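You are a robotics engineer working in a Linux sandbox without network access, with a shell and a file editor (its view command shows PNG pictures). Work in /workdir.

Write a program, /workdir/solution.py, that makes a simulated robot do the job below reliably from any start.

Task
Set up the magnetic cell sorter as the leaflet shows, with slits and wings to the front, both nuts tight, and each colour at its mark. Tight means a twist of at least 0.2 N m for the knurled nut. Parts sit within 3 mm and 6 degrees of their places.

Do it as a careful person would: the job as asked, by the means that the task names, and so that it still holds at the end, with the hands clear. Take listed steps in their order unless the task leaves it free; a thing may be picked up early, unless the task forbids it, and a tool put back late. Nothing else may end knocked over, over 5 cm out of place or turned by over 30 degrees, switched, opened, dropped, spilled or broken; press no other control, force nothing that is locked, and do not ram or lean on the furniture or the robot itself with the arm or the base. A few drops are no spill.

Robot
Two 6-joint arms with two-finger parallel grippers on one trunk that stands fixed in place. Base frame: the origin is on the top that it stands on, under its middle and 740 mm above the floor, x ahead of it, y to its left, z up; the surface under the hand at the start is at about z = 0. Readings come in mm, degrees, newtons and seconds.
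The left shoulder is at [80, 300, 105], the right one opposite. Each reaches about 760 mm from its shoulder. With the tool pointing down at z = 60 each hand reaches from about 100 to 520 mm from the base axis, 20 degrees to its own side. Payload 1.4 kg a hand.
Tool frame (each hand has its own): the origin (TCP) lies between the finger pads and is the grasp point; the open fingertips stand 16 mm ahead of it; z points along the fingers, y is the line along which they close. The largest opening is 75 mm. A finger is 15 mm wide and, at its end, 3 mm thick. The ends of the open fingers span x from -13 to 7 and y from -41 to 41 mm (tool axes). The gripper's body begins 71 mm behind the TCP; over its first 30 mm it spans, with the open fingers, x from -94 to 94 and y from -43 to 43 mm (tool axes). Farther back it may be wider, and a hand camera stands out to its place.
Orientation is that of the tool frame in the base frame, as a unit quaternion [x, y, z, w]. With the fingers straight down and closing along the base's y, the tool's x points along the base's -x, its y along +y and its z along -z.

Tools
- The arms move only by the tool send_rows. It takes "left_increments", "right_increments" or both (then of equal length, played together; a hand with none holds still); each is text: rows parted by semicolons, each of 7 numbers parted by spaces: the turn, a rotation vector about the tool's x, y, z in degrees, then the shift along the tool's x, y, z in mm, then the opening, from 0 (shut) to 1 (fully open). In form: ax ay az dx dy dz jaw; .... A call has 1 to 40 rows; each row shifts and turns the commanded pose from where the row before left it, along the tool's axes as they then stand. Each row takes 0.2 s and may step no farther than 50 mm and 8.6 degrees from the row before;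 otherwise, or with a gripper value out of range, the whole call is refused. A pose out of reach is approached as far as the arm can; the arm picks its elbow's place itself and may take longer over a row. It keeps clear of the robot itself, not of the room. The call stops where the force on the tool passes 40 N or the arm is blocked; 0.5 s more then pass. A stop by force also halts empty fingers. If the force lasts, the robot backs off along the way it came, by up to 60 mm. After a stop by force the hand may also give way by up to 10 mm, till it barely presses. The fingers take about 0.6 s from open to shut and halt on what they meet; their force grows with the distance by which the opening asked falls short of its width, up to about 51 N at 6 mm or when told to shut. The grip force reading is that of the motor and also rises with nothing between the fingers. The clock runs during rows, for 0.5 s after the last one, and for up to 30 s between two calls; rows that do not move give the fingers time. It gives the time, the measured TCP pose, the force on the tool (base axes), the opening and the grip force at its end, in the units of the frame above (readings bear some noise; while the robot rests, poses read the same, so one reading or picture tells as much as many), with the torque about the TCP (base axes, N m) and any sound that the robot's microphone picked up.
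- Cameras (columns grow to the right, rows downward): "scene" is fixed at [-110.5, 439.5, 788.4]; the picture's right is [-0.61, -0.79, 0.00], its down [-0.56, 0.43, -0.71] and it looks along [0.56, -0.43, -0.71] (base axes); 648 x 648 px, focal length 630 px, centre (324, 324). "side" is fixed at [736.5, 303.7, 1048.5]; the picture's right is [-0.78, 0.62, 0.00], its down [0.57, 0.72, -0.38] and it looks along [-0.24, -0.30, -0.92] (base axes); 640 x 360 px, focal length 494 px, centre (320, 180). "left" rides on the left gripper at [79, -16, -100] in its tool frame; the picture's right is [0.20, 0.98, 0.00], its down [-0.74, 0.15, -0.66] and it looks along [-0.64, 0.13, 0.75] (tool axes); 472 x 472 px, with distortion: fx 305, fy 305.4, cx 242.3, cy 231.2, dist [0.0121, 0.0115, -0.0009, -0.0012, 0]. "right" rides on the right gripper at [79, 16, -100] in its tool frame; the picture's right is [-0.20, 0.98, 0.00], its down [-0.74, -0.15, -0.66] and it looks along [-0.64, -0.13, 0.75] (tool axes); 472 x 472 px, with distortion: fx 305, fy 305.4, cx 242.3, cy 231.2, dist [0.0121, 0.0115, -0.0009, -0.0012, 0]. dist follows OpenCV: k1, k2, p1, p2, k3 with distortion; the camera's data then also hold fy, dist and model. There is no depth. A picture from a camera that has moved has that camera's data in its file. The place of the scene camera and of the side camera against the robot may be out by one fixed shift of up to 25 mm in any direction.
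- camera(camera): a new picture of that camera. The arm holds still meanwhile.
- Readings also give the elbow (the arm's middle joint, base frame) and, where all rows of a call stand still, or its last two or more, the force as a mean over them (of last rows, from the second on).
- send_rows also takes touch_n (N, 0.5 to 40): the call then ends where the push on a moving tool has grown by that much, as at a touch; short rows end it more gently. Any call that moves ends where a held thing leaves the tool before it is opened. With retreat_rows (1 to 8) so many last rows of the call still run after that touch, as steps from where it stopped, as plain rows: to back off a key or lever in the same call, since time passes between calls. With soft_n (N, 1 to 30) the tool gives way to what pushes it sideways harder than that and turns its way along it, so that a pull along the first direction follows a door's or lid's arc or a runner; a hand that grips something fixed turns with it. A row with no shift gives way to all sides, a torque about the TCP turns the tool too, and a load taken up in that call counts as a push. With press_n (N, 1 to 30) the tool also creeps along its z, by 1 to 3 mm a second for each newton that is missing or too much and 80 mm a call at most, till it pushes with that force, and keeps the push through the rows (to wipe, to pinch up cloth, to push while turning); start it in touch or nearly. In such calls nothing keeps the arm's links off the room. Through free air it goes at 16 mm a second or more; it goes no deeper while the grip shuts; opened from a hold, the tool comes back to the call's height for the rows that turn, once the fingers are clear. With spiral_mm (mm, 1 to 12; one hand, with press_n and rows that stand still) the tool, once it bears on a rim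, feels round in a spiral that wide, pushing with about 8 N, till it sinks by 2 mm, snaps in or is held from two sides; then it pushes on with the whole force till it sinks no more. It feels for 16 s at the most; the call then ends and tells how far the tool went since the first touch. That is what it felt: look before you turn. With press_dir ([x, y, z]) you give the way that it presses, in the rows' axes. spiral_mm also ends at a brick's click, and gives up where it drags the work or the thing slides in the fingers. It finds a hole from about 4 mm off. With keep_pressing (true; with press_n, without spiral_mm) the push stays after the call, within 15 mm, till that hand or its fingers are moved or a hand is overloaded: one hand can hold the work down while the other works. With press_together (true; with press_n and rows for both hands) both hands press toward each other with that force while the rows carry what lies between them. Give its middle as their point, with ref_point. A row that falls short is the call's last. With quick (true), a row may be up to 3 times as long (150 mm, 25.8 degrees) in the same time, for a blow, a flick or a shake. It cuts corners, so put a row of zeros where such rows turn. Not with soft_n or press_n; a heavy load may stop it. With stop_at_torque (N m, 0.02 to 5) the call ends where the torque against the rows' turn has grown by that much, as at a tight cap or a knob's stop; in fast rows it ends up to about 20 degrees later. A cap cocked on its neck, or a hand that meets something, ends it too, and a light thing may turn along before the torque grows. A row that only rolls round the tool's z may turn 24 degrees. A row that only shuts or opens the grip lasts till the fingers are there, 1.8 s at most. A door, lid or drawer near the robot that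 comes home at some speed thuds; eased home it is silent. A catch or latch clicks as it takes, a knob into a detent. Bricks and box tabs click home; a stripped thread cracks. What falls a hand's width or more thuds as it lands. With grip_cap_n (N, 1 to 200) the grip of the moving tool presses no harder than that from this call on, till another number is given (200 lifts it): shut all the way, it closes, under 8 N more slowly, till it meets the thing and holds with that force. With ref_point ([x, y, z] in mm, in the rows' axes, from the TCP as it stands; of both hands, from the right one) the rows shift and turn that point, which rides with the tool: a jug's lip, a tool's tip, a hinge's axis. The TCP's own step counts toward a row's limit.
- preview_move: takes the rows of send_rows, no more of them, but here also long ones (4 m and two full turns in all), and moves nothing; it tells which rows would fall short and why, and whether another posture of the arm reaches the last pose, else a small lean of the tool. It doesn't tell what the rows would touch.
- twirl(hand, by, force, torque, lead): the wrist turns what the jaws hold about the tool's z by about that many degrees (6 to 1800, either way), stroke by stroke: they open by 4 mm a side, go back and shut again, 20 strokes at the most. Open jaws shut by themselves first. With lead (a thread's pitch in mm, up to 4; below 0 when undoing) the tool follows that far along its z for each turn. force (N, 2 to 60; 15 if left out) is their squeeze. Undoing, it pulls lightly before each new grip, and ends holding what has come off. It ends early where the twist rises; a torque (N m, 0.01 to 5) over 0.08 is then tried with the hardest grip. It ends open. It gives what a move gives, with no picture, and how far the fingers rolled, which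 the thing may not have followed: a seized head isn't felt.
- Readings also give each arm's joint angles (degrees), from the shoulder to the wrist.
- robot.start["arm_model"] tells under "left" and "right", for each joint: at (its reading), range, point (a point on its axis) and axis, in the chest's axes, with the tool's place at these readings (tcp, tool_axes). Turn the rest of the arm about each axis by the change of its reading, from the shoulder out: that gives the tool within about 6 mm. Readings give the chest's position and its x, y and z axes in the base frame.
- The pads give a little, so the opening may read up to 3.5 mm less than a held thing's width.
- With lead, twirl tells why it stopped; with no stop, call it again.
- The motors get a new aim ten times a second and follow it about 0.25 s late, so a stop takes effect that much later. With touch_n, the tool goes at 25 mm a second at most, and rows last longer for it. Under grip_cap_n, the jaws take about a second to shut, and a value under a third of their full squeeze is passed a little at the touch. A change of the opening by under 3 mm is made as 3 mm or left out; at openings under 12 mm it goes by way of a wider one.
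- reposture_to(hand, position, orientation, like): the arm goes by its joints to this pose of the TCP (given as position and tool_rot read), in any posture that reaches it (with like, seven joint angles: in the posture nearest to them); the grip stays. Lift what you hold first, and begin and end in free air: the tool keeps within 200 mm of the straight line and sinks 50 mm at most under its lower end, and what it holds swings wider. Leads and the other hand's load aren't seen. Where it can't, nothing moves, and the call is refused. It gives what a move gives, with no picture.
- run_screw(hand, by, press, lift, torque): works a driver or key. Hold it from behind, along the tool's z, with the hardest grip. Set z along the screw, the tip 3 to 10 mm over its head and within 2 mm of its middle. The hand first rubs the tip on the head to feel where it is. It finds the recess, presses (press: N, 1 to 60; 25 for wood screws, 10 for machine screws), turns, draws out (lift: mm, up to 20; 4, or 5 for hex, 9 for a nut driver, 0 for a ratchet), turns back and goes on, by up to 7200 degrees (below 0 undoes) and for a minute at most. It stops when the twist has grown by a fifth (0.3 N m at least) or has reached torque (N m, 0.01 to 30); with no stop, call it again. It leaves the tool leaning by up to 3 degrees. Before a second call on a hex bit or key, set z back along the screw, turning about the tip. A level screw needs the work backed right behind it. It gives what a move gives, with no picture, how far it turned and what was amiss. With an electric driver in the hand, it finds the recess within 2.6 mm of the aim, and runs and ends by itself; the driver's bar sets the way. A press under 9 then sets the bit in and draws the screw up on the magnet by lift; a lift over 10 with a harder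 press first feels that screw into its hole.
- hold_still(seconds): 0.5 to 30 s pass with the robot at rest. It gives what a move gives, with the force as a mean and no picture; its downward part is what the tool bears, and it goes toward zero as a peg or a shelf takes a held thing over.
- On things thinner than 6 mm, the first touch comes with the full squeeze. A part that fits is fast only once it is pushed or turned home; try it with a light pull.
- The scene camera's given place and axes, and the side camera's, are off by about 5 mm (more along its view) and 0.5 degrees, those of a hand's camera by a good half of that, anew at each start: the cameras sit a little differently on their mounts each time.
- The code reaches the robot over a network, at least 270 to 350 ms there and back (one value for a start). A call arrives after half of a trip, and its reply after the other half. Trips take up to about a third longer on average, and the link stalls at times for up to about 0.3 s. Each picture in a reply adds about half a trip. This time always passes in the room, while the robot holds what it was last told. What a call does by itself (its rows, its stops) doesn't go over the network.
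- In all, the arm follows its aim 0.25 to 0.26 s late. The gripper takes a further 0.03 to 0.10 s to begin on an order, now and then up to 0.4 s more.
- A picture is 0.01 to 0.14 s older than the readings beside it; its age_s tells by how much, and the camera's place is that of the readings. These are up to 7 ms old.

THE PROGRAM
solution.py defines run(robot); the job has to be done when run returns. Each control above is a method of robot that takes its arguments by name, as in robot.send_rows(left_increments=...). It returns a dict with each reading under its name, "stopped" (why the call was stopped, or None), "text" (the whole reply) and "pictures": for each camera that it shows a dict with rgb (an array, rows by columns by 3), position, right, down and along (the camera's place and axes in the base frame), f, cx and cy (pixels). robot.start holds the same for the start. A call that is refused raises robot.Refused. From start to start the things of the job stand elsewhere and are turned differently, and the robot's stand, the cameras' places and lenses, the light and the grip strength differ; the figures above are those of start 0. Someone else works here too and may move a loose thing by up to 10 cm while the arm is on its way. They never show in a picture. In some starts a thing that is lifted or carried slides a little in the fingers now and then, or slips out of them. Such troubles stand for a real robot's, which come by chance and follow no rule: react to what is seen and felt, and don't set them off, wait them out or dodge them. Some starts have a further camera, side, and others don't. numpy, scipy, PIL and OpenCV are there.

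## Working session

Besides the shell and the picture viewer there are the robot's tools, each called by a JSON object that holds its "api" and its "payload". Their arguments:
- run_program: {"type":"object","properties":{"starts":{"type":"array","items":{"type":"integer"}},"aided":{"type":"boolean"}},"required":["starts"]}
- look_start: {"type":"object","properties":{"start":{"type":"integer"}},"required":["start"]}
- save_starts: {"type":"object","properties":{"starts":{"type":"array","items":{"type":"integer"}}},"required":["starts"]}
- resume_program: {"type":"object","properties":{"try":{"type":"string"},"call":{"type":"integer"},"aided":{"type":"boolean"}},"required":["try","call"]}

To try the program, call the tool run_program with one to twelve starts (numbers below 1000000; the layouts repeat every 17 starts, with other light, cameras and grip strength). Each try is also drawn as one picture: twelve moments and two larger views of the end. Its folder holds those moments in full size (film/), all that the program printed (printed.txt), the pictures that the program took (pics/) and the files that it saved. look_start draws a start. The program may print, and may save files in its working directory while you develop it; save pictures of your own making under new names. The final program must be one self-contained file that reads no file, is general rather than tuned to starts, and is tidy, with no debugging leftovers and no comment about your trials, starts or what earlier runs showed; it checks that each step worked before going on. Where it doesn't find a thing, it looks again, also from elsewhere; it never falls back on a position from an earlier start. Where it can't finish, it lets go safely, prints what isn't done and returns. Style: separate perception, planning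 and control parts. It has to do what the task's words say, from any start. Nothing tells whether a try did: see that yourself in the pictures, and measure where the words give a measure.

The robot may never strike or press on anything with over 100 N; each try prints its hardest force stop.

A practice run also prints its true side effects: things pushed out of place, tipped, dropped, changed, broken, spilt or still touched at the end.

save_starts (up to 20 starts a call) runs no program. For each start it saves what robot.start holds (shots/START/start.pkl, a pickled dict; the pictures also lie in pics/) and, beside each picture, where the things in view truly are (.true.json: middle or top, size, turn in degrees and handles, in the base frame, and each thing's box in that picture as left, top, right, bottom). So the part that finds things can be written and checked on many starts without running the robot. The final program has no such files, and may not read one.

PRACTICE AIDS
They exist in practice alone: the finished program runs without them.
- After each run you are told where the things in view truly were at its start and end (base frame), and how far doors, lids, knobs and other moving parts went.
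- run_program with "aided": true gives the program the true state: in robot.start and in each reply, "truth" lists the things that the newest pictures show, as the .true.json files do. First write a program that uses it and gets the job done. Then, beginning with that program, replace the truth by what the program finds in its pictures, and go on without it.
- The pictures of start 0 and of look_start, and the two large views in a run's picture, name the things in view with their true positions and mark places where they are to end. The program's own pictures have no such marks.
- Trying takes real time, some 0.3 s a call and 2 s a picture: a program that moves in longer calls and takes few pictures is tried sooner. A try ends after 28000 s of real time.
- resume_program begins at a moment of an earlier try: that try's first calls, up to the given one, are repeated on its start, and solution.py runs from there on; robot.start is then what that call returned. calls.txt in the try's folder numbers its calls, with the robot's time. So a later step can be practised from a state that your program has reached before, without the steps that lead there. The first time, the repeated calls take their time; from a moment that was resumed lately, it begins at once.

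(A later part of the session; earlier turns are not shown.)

```bash
cd /workdir; wc -l src/*.py; ls runs | tail -20
```

```text
   219 src/a_kin.py
   161 src/b_shape.py
   164 src/c_parts.py
   114 src/d_picture.py
   523 src/e_world.py
   391 src/f_find.py
   178 src/g_room.py
   247 src/h_grips.py
   117 src/i_rake.py
   276 src/j_stand.py
    62 src/k_vantage.py
   163 src/m_drive.py
   179 src/n_move.py
   287 src/o_handle.py
   278 src/p_job.py
  3359 total
018_start13
019_start13
020_start0
020_start13
020_start4
020_start6
021_start1
021_start10
021_start11
021_start12
021_start14
021_start15
021_start2
021_start3
021_start5
021_start7
021_start8
021_start9
022_start10
023_start13
```

```bash
cd /workdir; cat src/m_drive.py
```

```text
# ------------------------------------------------------------------ control

class Trouble(Exception):
    """A step did not go as planned."""


class Missed(Trouble):
    """A thing is not where it was believed to be."""

    def __init__(self, thing):
        super().__init__(f"the {thing.name} is not where it was expected")
        self.thing = thing


class Driver:
    """Moves the arms to true poses, against their friction, and keeps the world model in step."""

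    BAND = np.array([0.25, 0.65, 0.55, 0.52, 0.48, 0.4])
    JERK = np.array([0.12, 0.17, 0.24, 0.18, 0.18, 0.18])
    STIFFNESS = np.radians([80.0, 80.0, 80.0, 5.0, 5.0, 5.0])
    SUBSETS = (np.arange(1, 64)[:, None] >> np.arange(6) & 1).astype(bool)
    FAST, SLOW, CREEP = 42.0, 12.0, 4.0
    STRETCHED = 40.0

    def __init__(self, robot, world):
        self.robot, self.world, self.reply = robot, world, robot.start
        self.aim = {hand: read_pose(robot.start, hand) for hand in HANDS}
        self.lost = {hand: False for hand in HANDS}
        self.opening = {hand: robot.start[hand + "_gripper_width"] for hand in HANDS}
        self.sag = {hand: np.zeros(6) for hand in HANDS}
        self.force = {hand: (np.zeros(3), np.zeros(3)) for hand in HANDS}

    def lead(self, hand, q):
        """How far the aim must lead the joints for the hand to exert its force at its point of the tool."""
        force, point = self.force[hand]
        at, along, T = self.world.arms[hand].kin.axes(q)
        return self.sag[hand] + np.cross(along, apply(T, point) - at) @ force / 1000.0 / self.STIFFNESS

    def lag(self, hand):
        """How far the joints stand from where the aim should have brought them."""
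        arm = self.world.arms[hand]
        return arm.kin.inverse(self.aim[hand])[0] - arm.q - self.lead(hand, arm.q)

    def joints(self, hand, T):
        """The true joint angles for a true pose of the tool."""
        arm = self.world.arms[hand]
        return arm.kin.inverse(inv(arm.foot) @ T)[0]

    def note(self, reply, hand=None, path=()):
        self.reply = reply
        for name, arm in self.world.arms.items():
            q = arm.kin.inverse(read_pose(reply, name))[0]
            arm.moved(q, arm.side_after((list(path[:-2]) if name == hand else []) + [q]))
            arm.width = reply[name + "_gripper_width"]

    def picture(self, camera):
        return self.world.view(camera, self.robot.camera(camera=camera)["pictures"][camera])

    def send(self, hand, aims, path=(), **options):
        """Send commanded poses as rows; gives None, or why the call ended early."""
        rows, before = [], self.aim[hand]
        for aim in aims:
            step = untwist(inv(before) @ aim)
            parts = int(max(np.linalg.norm(step[:3]) / 49.0, np.linalg.norm(step[3:]) / 8.5)) + 1
            for k in range(parts):
                to = blend(before, aim, 1.0 / (parts - k))
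                step, before = untwist(inv(before) @ to), to
                rows.append(" ".join("%.3f" % v for v in (*step[3:], *step[:3], min(self.opening[hand] / 75.0, 1.0))))
        for first in range(0, len(rows), 40):
            reply = self.robot.send_rows(**{hand + "_increments": ";".join(rows[first:first + 40])}, **options)
            why = reply["stopped"] or ("out of reach" if "out of reach" in reply["text"] else None)
            if why:
                self.note(reply)
                self.aim[hand], self.lost[hand] = read_pose(reply, hand), True
                return why
        self.note(reply, hand, path)
        self.aim[hand] = before
        return None

    def resync(self, hand):
        """Make the commanded pose known again, with the hand in free air."""
        T = read_pose(self.reply, hand)
        self.note(self.robot.reposture_to(hand=hand, position=T[:3, 3].tolist(),
                                          orientation=Rot.from_matrix(T[:3, :3]).as_quat().tolist()))
        self.aim[hand], self.lost[hand] = T, False

    def follow(self, hand, corners, pace=FAST, **options):
        """Go through true joint angles, easing in and out; `pace` is the longest row in mm."""
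        arm = self.world.arms[hand]
        corners = np.vstack([arm.true_joints(), corners])
        fine = np.vstack([np.linspace(a, b, 12, endpoint=False) for a, b in zip(corners, corners[1:])] + [corners[-1]])
        T = arm.kin.forward(fine)
        turns = np.degrees(np.linalg.norm(np.diff(T[:, :3, :3], axis=0), axis=(1, 2))) / np.sqrt(2)
        run = np.append(0, np.cumsum(np.maximum(np.linalg.norm(np.diff(T[:, :3, 3], axis=0), axis=1), 5.5 * turns) + 1e-6))
        count = int(run[-1] / pace + 2.4)
        speed = np.minimum(1.0, 0.3 + 0.35 * np.minimum(np.arange(count), np.arange(count)[::-1]))
        marks = run[-1] * np.cumsum(speed) / speed.sum()
        path = [arm.reading_for(q) for q in np.stack([np.interp(marks, run, column) for column in fine.T], 1)]
        aims, side, before = [], np.zeros(6), arm.q
        for q in path:
            side, before = np.clip(side + (q - before) / 0.2, -1, 1), q
            aims.append(q + self.BAND * side + self.lead(hand, q))
        aims.insert(0, arm.q + 0.7 * self.BAND * np.clip((path[0] - arm.q) / 0.2, -1, 1) + self.lead(hand, arm.q))
        why = self.send(hand, arm.kin.forward(np.array(aims)), path, **options)
        self.short = path[-1] - arm.q
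        return why

    def line(self, hand, poses, pace=SLOW, **options):
        """Go along straight lines through true poses of the tool."""
        poses = [self.world.arms[hand].pose()] + list(poses)
        steps = [blend(A, B, s) for A, B in zip(poses, poses[1:])
                 for s in np.linspace(0, 1, 2 + int(np.abs(untwist(inv(A) @ B) * (1, 1, 1, 4, 4, 4)).max() / 10))[1:]]
        return self.follow(hand, self.joints(hand, np.array(steps)), pace, **options)

    def learn_sag(self, hand):
        """After a move through free air, what is left of the way shows a steady pull on the joints."""
        if self.world.arms[hand].q[2] > self.STRETCHED:
            self.sag[hand] += 0.3 * np.clip(self.short, -1.0, 1.0) + self.short - np.clip(self.short, -0.8, 0.8)

    def miss(self, hand, T, point=(0.0, 0.0, 0.0)):
        """The shift of a point of the tool and the turn, in base axes, that remain to reach a pose."""
        now = self.world.arms[hand].pose()
        return np.concatenate([apply(T, point) - apply(now, point), rotvec(T[:3, :3] @ now[:3, :3].T)])

    def settle(self, hand, T, point=(0.0, 0.0, 0.0), across=1.0, height=1.5, turn=1.2, tries=6):
        """Nudge as few joints as will do until a point of the tool is within these bounds of its place."""
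        arm, scale = self.world.arms[hand], 1.0 / np.array([across, across, height, turn, turn, turn])
        urge = np.zeros(6)
        for attempt in range(tries + 1):
            miss = self.miss(hand, T, point) * scale
            if max(np.hypot(*miss[:2]), abs(miss[2]), np.linalg.norm(miss[3:])) < 1:
                return True
            if attempt == tries:
                return False
            at, along, now = arm.kin.axes(arm.true_joints())
            J = np.vstack([np.radians(np.cross(along, apply(now, point) - at)).T, along.T]) * scale[:, None]
            best = (np.inf, None)
            for chosen in self.SUBSETS:
                step = np.zeros(6)
                step[chosen] = np.linalg.solve(J[:, chosen].T @ J[:, chosen] + 0.05 * np.eye(chosen.sum()), J[:, chosen].T @ miss)
                cost = ((miss - J @ step) ** 2).sum() + ((J * self.JERK)[:, chosen] ** 2).sum()
                best = min(best, (cost, step), key=lambda r: r[0])
            way, before = np.sign(best[1]), arm.q
            step = best[1] - arm.terms[3] * (way - arm.side) * np.abs(way)
            urge = np.where(urge * way > 0, urge, 0.0)
            if self.send(hand, [arm.kin.forward(before + step + way * self.BAND + urge + self.lead(hand, before))]):
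                return False
            urge += np.where(np.abs(arm.q - before) < 0.07, 0.14 * way, -urge)
            self.sag[hand] += 0.2 * np.clip(before + step - arm.q, -2, 2) * (np.abs(arm.q - before) >= 0.07)

    def relax(self, hand):
        """Take the aim back to where the hand is, so that it presses on nothing."""
        arm = self.world.arms[hand]
        return self.send(hand, [arm.kin.forward(arm.q + self.lead(hand, arm.q))])

    def jaws(self, hand, opening, force=None):
        """Open or shut the fingers; gives their opening afterwards."""
        self.opening[hand] = opening
        options = {} if force is None else {"grip_cap_n": force}
        self.send(hand, [self.aim[hand]], **options)
        return self.world.arms[hand].width
```

```bash
cd /workdir; cat src/n_move.py
```

```text
class Mover:
    """Takes the arms through free room, keeps them out of each other's way, and notices what goes amiss."""

    def __init__(self, drive):
        self.drive, self.world, self.busy = drive, drive.world, None

    def cargo(self, hand):
        thing = self.world.held_by(hand)
        return None if thing is None else apply(thing.local, thing.shape.skin(12.0))

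    def emptied(self, hand):
        """Whether the fingers have lost what they held."""
        thing = self.world.held_by(hand)
        return thing is not None and self.world.arms[hand].width < 0.5 * HANDLING[thing.kind].width

    def check(self, hand, stop=None):
        if stop:
            raise Trouble(stop)
        if self.emptied(hand):
            raise Trouble("the part has left the fingers")

    def line(self, hand, poses, pace=Driver.SLOW):
        self.check(hand, self.drive.line(hand, poses, pace))

    def travel(self, hand, q):
        """Go to true joint angles if there is a way."""
        drive, arm = self.drive, self.world.arms[hand]
        self.busy = hand
        if drive.lost[hand]:
            drive.resync(hand)
        router = Router(Room(self.world), hand, max(arm.width, drive.opening[hand]), self.cargo(hand))
        way = router.find(arm.true_joints(), q)
        if way is not None:
            self.check(hand, drive.follow(hand, way))
            drive.learn_sag(hand)
        return way is not None

    def wait(self, hand, theirs, distance=100.0):
        """Have an arm wait at least this far from some postures of the other one, if it can."""
        arm = self.world.arms[hand]
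        here = arm.true_joints()
        if np.abs(RESTS - here).max(1).min() < 4.0 and apart(self.world, other_than(hand), theirs, here) > distance:
            return True
        for q in waiting_postures(self.world, Room(self.world), hand, theirs, self.cargo(hand)):
            if np.abs(q - here).max() < 4.0 or self.travel(hand, q):
                return True
        return False

    def rest(self, hand):
        return self.wait(hand, self.world.arms[other_than(hand)].true_joints()[None], 0.0)

    def go(self, hand, q, then=()):
        """Go to true joint angles, with the other arm clear of these and of the tool poses that follow."""
        arm = self.world.arms[hand]
        if arm.kin.room(q) < -1.0:
            raise Trouble("the place is out of reach")
        postures = np.array([*np.linspace(arm.true_joints(), q, 5), *(self.drive.joints(hand, T) for T in then)])
        if not self.wait(other_than(hand), postures):
            self.rest(hand)
            self.wait(other_than(hand), postures)
        if not self.travel(hand, q) and not (self.wait(other_than(hand), postures, 150.0) and self.travel(hand, q)):
            raise Trouble("there is no free way")

    def approach(self, hand, poses):
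        """Go to the first of the tool poses that a piece of work needs."""
        self.go(hand, self.drive.joints(hand, poses[0]), poses[1:])

    def withdraw(self, hand, without=()):
        """Back the hand off in the direction with the most room."""
        arm, T = self.world.arms[hand], self.world.arms[hand].pose()
        ends = [backed(T, 55.0), shifted(T, 50.0 * UP), T @ pose(p=(0, 0, -55.0)), backed(T, 35.0), shifted(T, 30.0 * UP),
                T @ pose(p=(0, 0, -30.0))]
        q = self.drive.joints(hand, np.array([[blend(T, end, s) for s in (0.3, 0.6, 1.0)] for end in ends]))
        gap = Room(self.world, without).clearance(hand, q, arm.width, self.cargo(hand))
        merit = np.minimum(gap, 3.0 * arm.kin.room(q)).sum(1) - (0, 1, 2, 8, 8, 9)
        return self.drive.line(hand, [ends[merit.argmax()]])


class Scout:
    """Takes pictures, from where they are needed, and finds things again that are not where they were."""

    def __init__(self, mover):
        self.mover, self.drive, self.world = mover, mover.drive, mover.world
        self.finder = Finder(self.world)
        self.fixed = [name for name in self.world.cameras if name not in HANDS]
        self.sweeps = {hand: SWEEP[SWEEP[:, 0] > arm.q[0] - 35.0] for hand, arm in self.world.arms.items()}

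    def survey(self):
        """Raise both arms and sweep their cameras over the table."""
        world, drive = self.world, self.drive
        views, homes = [world.view(name, data) for name, data in drive.reply["pictures"].items()], {}
        for hand, arm in world.arms.items():
            homes[hand] = RESTS[np.abs(RESTS - (arm.q[0], -15, 80, 85, 90, 0)).sum(1).argmin()]
            self.mover.check(hand, drive.follow(hand, [arm.true_joints() - (0, 25, 0, 0, 0, 0), homes[hand]]))
            drive.resync(hand)
        views += [drive.picture(name) for name in self.fixed]
        for hand in HANDS:
            for q in self.sweeps[hand]:
                self.mover.check(hand, drive.follow(hand, [q]))
                drive.learn_sag(hand)
                views.append(drive.picture(hand))
            self.mover.check(hand, drive.follow(hand, [homes[hand]]))
        with world.meanwhile():
            self.finder.build(views)
        return views

    def look(self, camera):
        """Take a picture and check all things against it."""
        view = self.drive.picture(camera)
        self.world.recall(view)
        self.world.sight_fingers(view)
        view.verdict = self.world.observe(view, self.world.things)
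        for thing, seen in view.verdict.items():
            if seen or (seen is False and (camera in HANDS or not thing.small)):
                thing.misses = 0 if seen else thing.misses + 1
        return view

    def round_about(self, point, distance, count, beside=15.0, used=()):
        """Views of a point from the cameras of the empty hands, each from a new direction."""
        used = list(used)
        for _ in range(count):
            room = Room(self.world)
            options = [(vantage(self.world, room, hand, point, distance, used, beside), hand)
                       for hand in HANDS if self.world.held_by(hand) is None]
            options = [(*option, hand) for option, hand in options if option]
            if options:
                _, q, direction, hand = min(options, key=lambda option: option[0])
                used.append(direction)
                yield from self.look_from(hand, q)

    def look_from(self, hand, q):
        self.drive.opening[hand] = 75.0
        idle = other_than(hand)
        if self.world.held_by(idle) is None:
            self.mover.wait(idle, np.linspace(self.world.arms[hand].true_joints(), q, 5))
        if Room(self.world).clearance(hand, q, 75.0) > 10.0 and self.mover.travel(hand, q):
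            yield self.look(hand)

    def tour(self, point):
        """Batches of views: round a point first, then of the whole table."""
        if point is not None:
            yield [self.look(name) for name in self.fixed] + list(self.round_about(point, 230.0, 2))
            yield list(self.round_about(point, 170.0, 3))
        for hand in HANDS:
            if self.world.held_by(hand) is None:
                views = [view for q in self.sweeps[hand] for view in self.look_from(hand, q)]
                self.mover.rest(hand)
                yield views + [self.look(name) for name in self.fixed]
        spots = np.mgrid[120:760:160, -640:560:160, 20:21].reshape(3, -1).T.astype(float)
        spots = spots[self.world.inland(spots) > -60.0]
        for first in range(0, len(spots), 4):
            yield [view for spot in spots[first:first + 4] for view in self.round_about(spot, 260.0, 1)]

    def confirm(self, thing, view=None):
        """Whether a thing is where it is believed to be; where the views do not tell, it is taken to be."""
        votes = [] if view is None else [view.verdict.get(thing)]
        views = self.round_about(thing.middle(), 150.0 if thing.small else 220.0, 4, thing.shape.ball()[1])
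        while votes.count(True) <= votes.count(False) < 3:
            view = next(views, None)
            if view is None:
                break
            votes.append(view.verdict.get(thing))
        return votes.count(True) >= votes.count(False)

    def locate(self, thing, near=None, guesses=()):
        """Find a thing: where it is believed to be, at guessed (support, pose) pairs, round there, and else anywhere."""
        views, finder = [], self.finder
        for batch in self.tour(thing.middle() if thing.known else near):
            views += batch
            with self.world.meanwhile():
                for support in thing.lineage()[:-1]:
                    if finder.votes(support, views) < 0:
                        finder.seek(support, views)
                if finder.recognise(thing, views, guesses) or finder.seek(thing, views):
                    thing.misses = 0
                    return True
        return False
```

```bash
cd /workdir; cat src/o_handle.py
```

```text
# ------------------------------------------------------- control: handling parts

class Handler:
    """Picks parts up, lays them down, lowers them into their seats, and slides things along the table."""

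    IN_HAND, SLID = (0.9, 0.3, 0.9, 0.4, 1.5, 0.4), (3.0, 0.2, 3.0, 0.3, 5.0, 0.3)
    OFFSETS = (0.0, 0.0, 1.5, -1.5, 1.3j, -1.3j, 3.0, -3.0)
    NO_FORCE = (np.zeros(3), np.zeros(3))

    def __init__(self, scout):
        self.scout, self.mover, self.drive, self.world = scout, scout.mover, scout.drive, scout.world
        self.touched = None

    def expect(self, hand, thing):
        """Look at a thing that the hand is about to touch."""
        self.touched = thing
        thing.loosen(SEATED if thing.parent else resting(0.5, 0.3))
        witness = thing.lineage()[0] if thing.kind == "column" else thing
        if self.scout.look(hand).verdict.get(witness) is False:
            raise Missed(witness)

    def shut(self, hand, width, force):
        """Shut the fingers on something of this width."""
        for _ in range(3):
            found = self.drive.jaws(hand, 0.0, force)
            if found < width + 1.0:
                break
        if not -4.5 < found - width < 3.0:
            raise Trouble(f"the fingers met {found:.0f} mm in place of {width:.0f} mm")

    def grasp(self, hand, thing, grip, width, force, then=(), start=backed, spare=SPARE):
        """Look at a thing from close by, and grip it; `then` are the tool poses that will follow."""
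        self.drive.opening[hand] = width + spare
        tool = thing.pose() @ grip
        self.mover.approach(hand, [start(tool, Planner.HOVER), tool, *then])
        self.expect(hand, thing)
        tool = thing.pose() @ grip
        self.mover.line(hand, [start(tool, 15.0), tool])
        self.drive.settle(hand, tool, tries=3)
        if np.linalg.norm(self.drive.miss(hand, tool)[:3]) > 5.0:
            raise Trouble("the hand has met something on its way to the grip")
        self.shut(hand, width, force)

    def pick(self, hand, thing, grip):
        """Grip a part and lift it free; the fingers have set it straight between them."""
        arm, handling, lift = self.world.arms[hand], HANDLING[thing.kind], lift_for(thing)
        self.grasp(hand, thing, grip, handling.width, handling.force, [shifted(thing.pose() @ grip, lift * UP)])
        thing.origin = thing.parent, thing.local
        thing.hand_to(arm)
        L, point = thing.local, apply(inv(thing.local), (0.0, 0.0, 5.0))
        point *= (0, 0, 1) if thing.small else (1, 0, 1)
        axis = L[:3, 2] if thing.small else L[:3, 1]
        R = from_rotvec(np.degrees(np.cross(axis, unit(axis * ((1, 0, 1) if thing.small else (0, 1, 0)))))) @ L[:3, :3]
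        thing.put(arm, pose(R, apply(L, point) * (1, 0, 1) - R @ point), self.IN_HAND)
        thing.seated, arm.load = False, handling.mass
        self.drive.force[hand] = 9.81 * handling.mass * UP, apply(thing.local, thing.shape.ball()[0])
        self.drive.relax(hand)
        self.mover.line(hand, [shifted(arm.pose(), lift * UP)])

    def inspect(self, hand, thing, support=None):
        """Measure how a part lies in the fingers, where it may have slid, and where its support is."""
        view = self.scout.look(hand)
        if not view.verdict.get(thing):
            thing.loosen(self.SLID)
            self.world.observe(view, [thing])
        for link in support.lineage()[:1] if support else ():
            if view.verdict.get(link) is False:
                raise Missed(link)
        return view

    def second_opinion(self, hand, thing, view):
        """Have the other hand's camera look from the side at the held part and what lies under it."""
        thing.loosen(self.SLID)
        self.world.observe(view, [thing])
        foot = thing.pose()[:3, 3]
        for _ in self.scout.round_about(foot, 200.0, 1, thing.shape.ball()[1], [unit(foot - view.T[:3, 3])]):
            self.mover.rest(other_than(hand))

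    def unload(self, hand):
        self.drive.force[hand], self.world.arms[hand].load = self.NO_FORCE, 0.0
        self.drive.relax(hand)

    def release(self, hand, thing, support, local, sigma):
        """Let go of a part that rests at a pose on a support, back off and look at it."""
        self.unload(hand)
        thing.put(support, local, sigma)
        self.drive.jaws(hand, HANDLING[thing.kind].width + 10.0)
        self.mover.check(hand, self.mover.withdraw(hand, [thing]))
        return self.scout.look(hand)

    def lay(self, hand, thing, place):
        """Set the held part down on the table."""
        def tool(z):
            return shifted(place, z * UP) @ inv(thing.local)

        self.mover.approach(hand, [tool(Planner.LIFT), tool(0.0)])
        self.inspect(hand, thing)
        self.mover.line(hand, [tool(5.0)])
        self.drive.settle(hand, tool(5.0), thing.local[:3, 3], across=3.0, tries=3)
        self.mover.line(hand, [tool(-2.0)], Driver.CREEP)
        rest = shifted(place, (thing.pose() - place)[:3, 3] * (1, 1, 0))
        view = self.release(hand, thing, None, rest, resting(2.5, 2.0) if place[2, 2] > 0.7 else (3, 3, 0.5, 2, 2, 5))
        if not self.scout.confirm(thing, view):
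            raise Missed(thing)

    def lower(self, hand, thing, place, depth):
        """Aim the held part just over the mouth of its place and lower it; False where it bears on something."""
        handling, above = HANDLING[thing.kind], depth + 3.5
        tools = {z: shifted(place, z * UP) @ inv(thing.local) for z in (above, *np.arange(above - 9.0, 2.0, -10.0), -1.0)}
        for z, tool in tools.items():
            self.mover.line(hand, [tool], Driver.SLOW if z == above else 3.0 if z > above - 12.0 else 6.0)
            if z == above:
                self.drive.settle(hand, tool, thing.local[:3, 3], handling.across, 1.2, handling.turn, 8)
                continue
            corners = thing.shape.corners
            if (apply(thing.pose(), corners) - apply(tool @ thing.local, corners))[:, 2].max() > (3.5 if z > 0 else 4.8):
                return False
        return True

    def aims(self, hand, thing, support, seat, rise):
        """Poses at which to try the held part, each after a fresh look from above the seat."""
        arm = self.world.arms[hand]
        for attempt, offset in enumerate(self.OFFSETS):
            hover = shifted(support.pose() @ seat, rise * UP) @ inv(thing.local)
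            if attempt == 0:
                self.mover.approach(hand, [hover, shifted(hover, -rise * UP)])
            else:
                self.mover.line(hand, [shifted(arm.pose(), (hover - arm.pose())[2, 3] * UP), hover])
                thing.loosen(0.5 * np.array(self.IN_HAND))
            self.drive.settle(hand, hover, across=3.0, height=3.0, tries=2)
            view = self.inspect(hand, thing, support)
            if attempt == 1:
                self.second_opinion(hand, thing, view)
            ahead = planar(np.cross(UP, hover[:3, 1]))
            yield shifted(support.pose() @ seat, spatial(offset * ahead))

    def insert(self, hand, thing, support, seat, turn, depth):
        """Put the held part, turned by one of its symmetries, into a seat; gives a view of it there, or None."""
        for place in self.aims(hand, thing, support, seat @ turn, depth + 12.0):
            if self.lower(hand, thing, place, depth):
                return self.release(hand, thing, support, seat, SEATED)
        self.mover.line(hand, [shifted(self.world.arms[hand].pose(), (depth + 12.0) * UP)])
        return None

    def put_down(self, hand, thing, support, local):
        """Put the held part on the table or into a holder."""
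        if support is None:
            return self.lay(hand, thing, local)
        depth = apply(inv(local), support.shape.corners)[:, 2].max()
        if self.insert(hand, thing, support, local, np.eye(4), depth) is None:
            raise Trouble(f"the {thing.name} does not go into its holder")

    def drag(self, hand, tools):
        """Take the hand, and what it has hold of, along the table, making up for how far it trails."""
        self.mover.line(hand, tools[1:], 10.0)
        for _ in range(3):
            rest = self.drive.miss(hand, tools[-1])[:3] * (1, 1, 0)
            if np.linalg.norm(rest) > 6.0:
                aim = self.drive.aim[hand]
                self.mover.check(hand, self.drive.send(hand, [shifted(aim, s * rest) for s in (0.25, 0.5, 0.75, 1.0)]))

    def tow(self, tow):
        """Pull the stand along by a post."""
        hand, stand, arm = tow.hand, self.world.stand, self.world.arms[tow.hand]
        grips = inv(tow.track[0]) @ tow.tools
        self.grasp(hand, stand, grips[0], 14.0, 200.0, tow.tools, lambda T, distance: T @ pose(p=(0, 0, -distance)), 26.0)
        track = stand.pose() @ inv(tow.track[0]) @ tow.track
        try:
            self.drag(hand, stand.pose() @ grips)
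        finally:
            self.unload(hand)
            posts = carry(track, spatial(np.array([tow.post])))[:, 0]
            k = np.linalg.norm((posts - arm.pose()[:3, 3])[:, :2], axis=1).argmin()
            stand.put(None, shifted(track[k], (arm.pose()[:3, 3] - posts[k]) * (1, 1, 0)), resting(12.0, 7.0))
        self.drive.jaws(hand, 45.0)
        self.mover.line(hand, [arm.pose() @ pose(p=(0, 0, -Planner.HOVER))])

    def rake(self, thing, pull):
        """Draw a far part nearer along the table."""
        hand, arm = pull.hand, self.world.arms[pull.hand]
        if pull.gripped:
            grips, handling = inv(pull.track[0]) @ pull.tools, HANDLING[thing.kind]
            self.grasp(hand, thing, grips[0], handling.width, handling.force, pull.tools)
            self.drag(hand, thing.pose() @ grips)
            self.unload(hand)
            self.drive.jaws(hand, handling.width + 14.0)
        else:
            self.drive.opening[hand] = 0.0
            self.mover.approach(hand, [shifted(pull.tools[0], Raker.HOVER * UP), *pull.tools])
            self.expect(hand, thing)
            self.mover.line(hand, [shifted(pull.tools[0], 4.0 * UP)])
            self.drive.settle(hand, shifted(pull.tools[0], 4.0 * UP), across=2.0, height=2.5, turn=3.0, tries=3)
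            self.drive.force[hand] = -(2.0 + 7.0 * HANDLING[thing.kind].mass) * UP, np.array([0.0, 0.0, 15.0])
            self.mover.line(hand, pull.tools[:1], Driver.CREEP)
            self.mover.line(hand, pull.tools[1:], 10.0)
            self.unload(hand)
        thing.put(None, pull.track[-1], resting(12.0, 7.0))
        self.mover.line(hand, [shifted(arm.pose(), 45.0 * UP)])


class Tightener:
    """Starts the nuts on their posts, runs them down stroke by stroke and tightens them."""

    PITCH, HOME, TORQUE, LEAST_TORQUE = 1.25, POST_SHOULDER + BAR_TOP, 0.55, 0.36

    def __init__(self, handler):
        self.handler, self.scout, self.mover = handler, handler.scout, handler.mover
        self.drive, self.world = handler.drive, handler.world

    def swing(self, hand, place, grip, first, last, pace=Driver.FAST):
        headings = np.linspace(first, last, 2 + int(abs(last - first) / 11.0))[1:]
        self.mover.line(hand, turned_about(place, grip, headings), pace)

    def start(self, hand, nut, seat):
        """Set the held nut on its post and turn it, under a light push, till it has sunk onto the thread.

        Gives a view of it there, or None.
        """
        world, drive, arm = self.world, self.drive, self.world.arms[hand]
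        top = apply(world.stand.pose(), seat[:3, 3])
        first, last = longest_stroke(arm, top, inv(nut.local), Room(world, [world.bar]))
        if first - last < 15.0:
            return None
        turned = inv(world.stand.pose()) @ turned_about(top, inv(nut.local), first) @ nut.local
        for place in self.handler.aims(hand, nut, world.stand, turned, rise_for("nut")):
            grip, point, top = inv(nut.local), nut.local[:3, 3], place[:3, 3]
            over = turned_about(top + (POST_TOP + 3.0 - NUT_START) * UP, grip, first)
            self.mover.line(hand, [over])
            drive.settle(hand, over, point, 0.5, 1.2, 1.0, 8)
            self.mover.line(hand, [turned_about(top - UP, grip, first)], 3.0)
            carrying, drive.force[hand] = drive.force[hand], (-2.0 * UP, point)
            for ends in ((first, last), (last, first), (first, last)):
                self.swing(hand, top - UP, grip, *ends, 30.0)
                if ends[1] == last and nut.pose()[2, 3] < top[2] + 2.1:
                    return self.handler.release(hand, nut, world.stand, seat, (0.2, 0.2, 1.0, 0.5, 0.5, 0.1))
            drive.force[hand] = carrying
        self.mover.line(hand, [shifted(arm.pose(), rise_for("nut") * UP)])
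        return None

    def torque(self, hand):
        return self.drive.reply[hand + "_torque"][2]

    def wrench(self, hand, place, grip, first, last):
        """Turn in small steps till the twist is high enough; gives whether it has become so."""
        torques, heading = [0.0], first
        while heading > last + 3.0:
            heading = max(heading - (7.0 if torques[-1] > 0.18 else 16.0), last)
            self.mover.line(hand, [turned_about(place, grip, heading)], 20.0)
            torques.append(self.torque(hand))
            if np.mean(torques[-2:]) > self.TORQUE or (len(torques) > 6 and min(torques[-6:]) > self.LEAST_TORQUE):
                return True
        return False

    def tighten(self, nut, seat):
        """Run a started nut down and tighten it."""
        world, drive, width = self.world, self.drive, HANDLING["nut"].width
        hand, grip, first, last = best_stroke(world, nut)
        point, heights, tight = inv(grip)[:3, 3], [], False
        per_turn = int(np.ceil(360.0 / max(first - last, 10.0)))
        drive.opening[hand] = width + 12.0
        stroke = turned_about(nut.pose()[:3, 3], grip, np.linspace(first, last, 5))
        self.mover.approach(hand, [shifted(stroke[0], rise_for("nut") * UP), *stroke])
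        self.handler.expect(hand, nut)
        while not tight and len(heights) < 10 * per_turn:
            place = apply(world.stand.pose(), (*seat[:2, 3], max(nut.local[2, 3], self.HOME)))
            if heights:
                self.swing(hand, place, grip, last, first)
            else:
                self.mover.line(hand, [turned_about(place, grip, first)])
            drive.settle(hand, turned_about(place, grip, first), point, 1.0, 1.2, 2.0, 4)
            heights.append(nut.local[2, 3])
            snug = heights[-1] < self.HOME + 0.5 or (len(heights) > per_turn and heights[-1 - per_turn] - heights[-1] < 0.35)
            self.handler.shut(hand, width, 200.0 if snug else 20.0)
            drive.force[hand] = -(1.5 if heights[-1] > NUT_START - 1.5 else 0.0) * UP, point
            if snug:
                tight = self.wrench(hand, place, grip, first, last)
            else:
                self.swing(hand, place - 0.4 * UP, grip, first, last)
            self.handler.unload(hand)
            drive.jaws(hand, width + 12.0)
            nut.loosen((0, 0, 0.6, 0, 0, 0))
            self.scout.look(hand)
        self.mover.check(hand, self.mover.withdraw(hand, [nut]))
        if not tight or nut.local[2, 3] > self.HOME + 2.5:
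            raise Trouble("the nut does not run down")
```

```bash
cd /workdir; cat src/p_job.py
```

```text
# ------------------------------------------------------------------ the job

SUPPORTS = {"tube": "rack", "column": "bar", "strainer": "column"}


class Job:
    """Takes the leaflet's steps in their order; each action is chosen afresh from what is known of the table."""

    MOST_STEPS, MOST_TROUBLES, MOST_ASIDES = 160, 8, 4

    def __init__(self, robot):
        self.world = World(robot.start)
        self.drive = Driver(robot, self.world)
        self.mover = Mover(self.drive)
        self.scout = Scout(self.mover)
        self.handler = Handler(self.scout)
        self.tightener = Tightener(self.handler)
        self.filled, self.tight, self.refused, self.asides = {}, set(), set(), Counter()
        self.fitness, self.arranged_for, self.checked = None, None, False

    # -- what is done, and what is next

    def open_slots(self):
        """The (kind, index) of the seats that are not done; of one kind, those farthest from the arms come first."""
        def distance(slot):
            place = planar(apply(self.world.stand.pose(), seat_on_stand(*slot)[:3, 3]))
            return min(abs(place - arm.root()) for arm in self.world.arms.values())

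        slots = [(kind, i) for kind in ORDER for i in range(SEATS[kind])]
        slots = [s for s in slots if not self.occupant(s) or (s[0] == "nut" and self.occupant(s) not in self.tight)]
        return sorted(slots, key=lambda s: (ORDER.index(s[0]), -distance(s) if self.world.stand.known else 0))

    def occupant(self, slot):
        thing = self.filled.get(slot)
        return thing if thing is not None and thing.seated else None

    def seat(self, slot):
        """The support of a slot, and the seat's pose on it."""
        kind, index = slot
        if kind not in SUPPORTS:
            return self.world.stand, seat_on_stand(*slot)
        below = SUPPORTS[kind], index if kind == "strainer" else 0
        return self.filled[below], inv(seat_on_stand(*below)) @ seat_on_stand(*slot)

    def suits(self, thing, slot):
        return thing.kind == slot[0] and not thing.seated and thing.colour in (None, self.world.stand.shape.order[slot[1]])

    def loose(self):
        return [t for t in self.world.known() if t.kind in ORDER and t.parent is None]

    def note_seated(self, thing, slot):
        self.filled = {s: t for s, t in self.filled.items() if t is not thing}
        self.filled[slot], thing.seated, thing.misses = thing, True, 0
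        self.tight.discard(thing)

    # -- making room

    def rake(self, thing):
        pull = Raker(self.world, thing).best()
        if pull:
            print(f"Drawing the {thing.name} nearer.")
            self.handler.rake(thing, pull)
            self.find(thing)
        return pull is not None

    def set_aside(self, part, reserved, stand_at):
        """Move a loose part out of the reserved places, to where it can be taken when its turn comes."""
        world = self.world
        self.asides[part] += 1
        if self.asides[part] > self.MOST_ASIDES:
            return False
        gone = [t for t in self.loose() if ORDER.index(t.kind) < ORDER.index(part.kind)]
        later = Room(world, [part, world.stand, *gone], built(world, stand_at, part.kind))
        index = world.stand.shape.order.index(part.colour) if part.colour else 0
        planner = Planner(world, part, reserved=reserved, later=later)
        move = planner.first_takes and planner.detour(stand_at @ seat_on_stand(part.kind, index))
        if not move:
            return not planner.first_takes and self.rake(part)
        print(f"Setting the {part.name} aside.")
        self.handler.pick(move.hand, part, move.grip)
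        self.handler.lay(move.hand, part, move.goal)
        return True

    def arrange(self):
        """One action toward having all parts within reach and the stand where all its seats are; False if none is needed."""
        world = self.world
        for part in self.loose():
            if not Planner(world, part, [world.stand, *self.loose()]).first_takes and self.rake(part):
                return True
        self.fitness = self.fitness or Fitness(world)
        shift = StandPlanner(world, self.fitness).best()
        reserved = [(world.stand.shape, T) for tow in shift.tows for T in tow.track]
        if any(self.set_aside(part, reserved, shift.goal) for part in shift.in_the_way):
            return True
        if not shift.tows or not Room(world, [world.stand]).lets_pass(world.stand.shape, shift.tows[0].track):
            return False
        print("Moving the stand.")
        self.handler.tow(shift.tows[0])
        self.find(world.stand)
        return True

    def unblock(self, thing, goal):
        """Move what keeps a part from being taken to its seat, or draw the part nearer."""
        world = self.world
        if thing.parent is None and not Planner(world, thing).first_takes and self.rake(thing):
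            return True
        ends = np.array([thing.middle(), goal[:3, 3]])
        near = sorted((t for t in self.loose() if t is not thing), key=lambda t: t.shape.distance(apply(inv(t.pose()), ends)).min())
        for count in range(1, min(len(near), 4) + 1):
            planner = Planner(world, thing, near[:count])
            if planner.best(goal) or (thing.parent is None and not planner.first_takes and Raker(world, thing, planner.now).best()):
                zone = Shape()
                zone.drum(0, 0, 0, 1.0, 110.0)
                reserved = [(zone, pose(p=point * (1, 1, 0))) for point in (*ends, near[count - 1].middle())]
                return any(self.set_aside(part, reserved, world.stand.pose()) for part in near[count - 1::-1])
        return False

    # -- fitting parts

    def fetch(self, slot):
        """Take a part for a slot; where one grip does not do, lay it down to be taken again."""
        support, seat = self.seat(slot)
        goal, parts = support.pose() @ seat, [t for t in self.world.known() if self.suits(t, slot)]
        moves = [(Planner(self.world, part).best(goal), part) for part in parts]
        move, part = min(((m, p) for m, p in moves if m), key=lambda r: r[0].cost, default=(None, None))
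        if move is None:
            if not any(self.unblock(part, goal) for part in parts):
                raise Trouble(f"no {slot[0]} can be brought to its seat")
            return
        print(f"Taking the {part.name}." if move.final else f"Laying the {part.name} down for another grip.")
        self.handler.pick(move.hand, part, move.grip)
        if not move.final:
            self.handler.put_down(move.hand, part, move.support, move.goal)

    def deliver(self, hand, thing, slot):
        """Put the held part into its seat or, where that cannot be done from this grip, back."""
        support, seat = self.seat(slot)
        cost, turn = rate(self.world.arms[hand], thing.kind, support.pose() @ seat, Grips(inv(thing.local)[None], np.zeros(1)),
                          rise_for(thing.kind), Room(self.world), grace=3.0)
        if not self.suits(thing, slot) or not np.isfinite(cost[0]) or thing in self.refused:
            self.refused.discard(thing)
            print(f"Putting the {thing.name} back.")
            return self.stow(hand)
        if thing.kind == "nut":
            view = self.tightener.start(hand, thing, seat)
        else:
            view = self.handler.insert(hand, thing, support, seat, symmetries(thing.kind)[turn[0]], HANDLING[thing.kind].depth)
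        if view is None:
            self.refused.add(thing)
            raise Trouble(f"the {thing.name} does not go into its seat")
        self.note_seated(thing, slot)
        if not self.scout.confirm(thing, view):
            raise Missed(thing)

    def check(self):
        """Look the sorter over from several sides; what does not show in its seat is marked to be looked for."""
        views = list(self.scout.round_about(apply(self.world.stand.pose(), (0.0, 0.0, 110.0)), 240.0, 3, 100.0))
        for thing in self.filled.values():
            verdicts = [view.verdict.get(thing) for view in views]
            thing.misses = 3 if verdicts.count(False) > verdicts.count(True) else 0
        self.checked = True

    # -- when things go wrong

    def find(self, thing, near=None, guesses=()):
        if not self.scout.locate(thing, near, guesses):
            thing.misses = -3
            print(f"The {thing.name} does not show.")

    def let_go_of(self, hand, thing):
        """A part has slipped out: it may have fallen back to where it came from, or into its seat."""
        near, slots = thing.middle() * (1, 1, 0) + 15.0 * UP, [s for s in self.open_slots()[:1] if self.suits(thing, s)]
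        seats = [self.seat(slot) for slot in slots]
        thing.parent = thing.local = None
        self.handler.unload(hand)
        self.free(hand)
        self.find(thing, near, [thing.origin, *seats])
        if seats and thing.parent is seats[0][0]:
            self.note_seated(thing, slots[0])

    def free(self, hand):
        """Take a hand back into free air, with its fingers open unless they hold a part."""
        arm = self.world.arms[hand]
        if self.world.held_by(hand):
            up = [T for T in (shifted(arm.pose(), z * UP) for z in (50.0, 25.0)) if arm.kin.room(self.drive.joints(hand, T)) > 1.0]
            self.drive.line(hand, up[:1] or [arm.pose()])
            return
        self.handler.unload(hand)
        if self.drive.opening[hand] == 0.0:
            self.drive.jaws(hand, arm.width + 14.0)
        self.mover.withdraw(hand)

    def recover(self, trouble):
        print(f"Trouble: {trouble}.")
        for hand in HANDS:
            if self.mover.emptied(hand):
                self.let_go_of(hand, self.world.held_by(hand))
                return
        hand = self.mover.busy
        if hand:
            self.mover.wait(other_than(hand), self.world.arms[hand].true_joints()[None])
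            self.free(hand)
        suspect = trouble.thing if isinstance(trouble, Missed) else self.handler.touched
        if suspect is not None and not suspect.held:
            self.find(suspect)

    # -- the whole

    def step(self):
        """Do the next thing that the job needs; False when nothing is left."""
        world = self.world
        for thing in world.things:
            if (thing.misses >= 2 + thing.seated and not thing.held) or (not thing.known and thing.misses >= 0):
                self.find(thing)
        slots = self.open_slots()
        if not slots:
            done = self.checked
            if not done:
                self.check()
            return not done
        if not world.stand.known:
            raise Trouble("the stand does not show")
        self.checked, slot = False, slots[0]
        holding = [hand for hand in HANDS if world.held_by(hand)]
        if holding:
            self.deliver(holding[0], world.held_by(holding[0]), slot)
        elif self.occupant(slot):
            print("Tightening the nut.")
            self.tightener.tighten(self.occupant(slot), seat_on_stand(*slot))
            self.tight.add(self.occupant(slot))
        elif not any(t.seated for t in world.things) and not self.is_arranged():
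            self.arranged_for = None if self.arrange() else world.stand.pose()
        else:
            self.fetch(slot)
        return True

    def is_arranged(self):
        return self.arranged_for is not None and np.abs(untwist(inv(self.arranged_for) @ self.world.stand.pose())).max() < 8.0

    def work(self):
        troubles, trouble, left = 0, None, None
        for _ in range(self.MOST_STEPS):
            try:
                if trouble is not None:
                    self.recover(trouble)
                trouble = None
                if not self.step():
                    return
            except (Trouble, self.drive.robot.Refused) as error:
                trouble, count = error, len(self.open_slots())
                troubles, left = troubles + 1 if count == left else 1, count
                if troubles > self.MOST_TROUBLES:
                    print(f"Giving up: {error}.")
                    return

    def stow(self, hand):
        thing = self.world.held_by(hand)
        if thing is not None:
            self.handler.put_down(hand, thing, *thing.origin)

    def finish(self):
        """Put down what is held, take both hands clear, and tell what is not done."""
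        for hand, action in product(HANDS, (self.stow, self.mover.rest)):
            try:
                action(hand)
            except (Trouble, self.drive.robot.Refused) as error:
                print(f"Trouble: {error}.")
        left = [f"{kind} {index + 1}" for kind, index in self.open_slots()]
        print("Not done: " + ", ".join(left) + "." if left else "The sorter is set up.")


def run(robot):
    job = Job(robot)
    job.scout.survey()
    job.work()
    job.finish()
```

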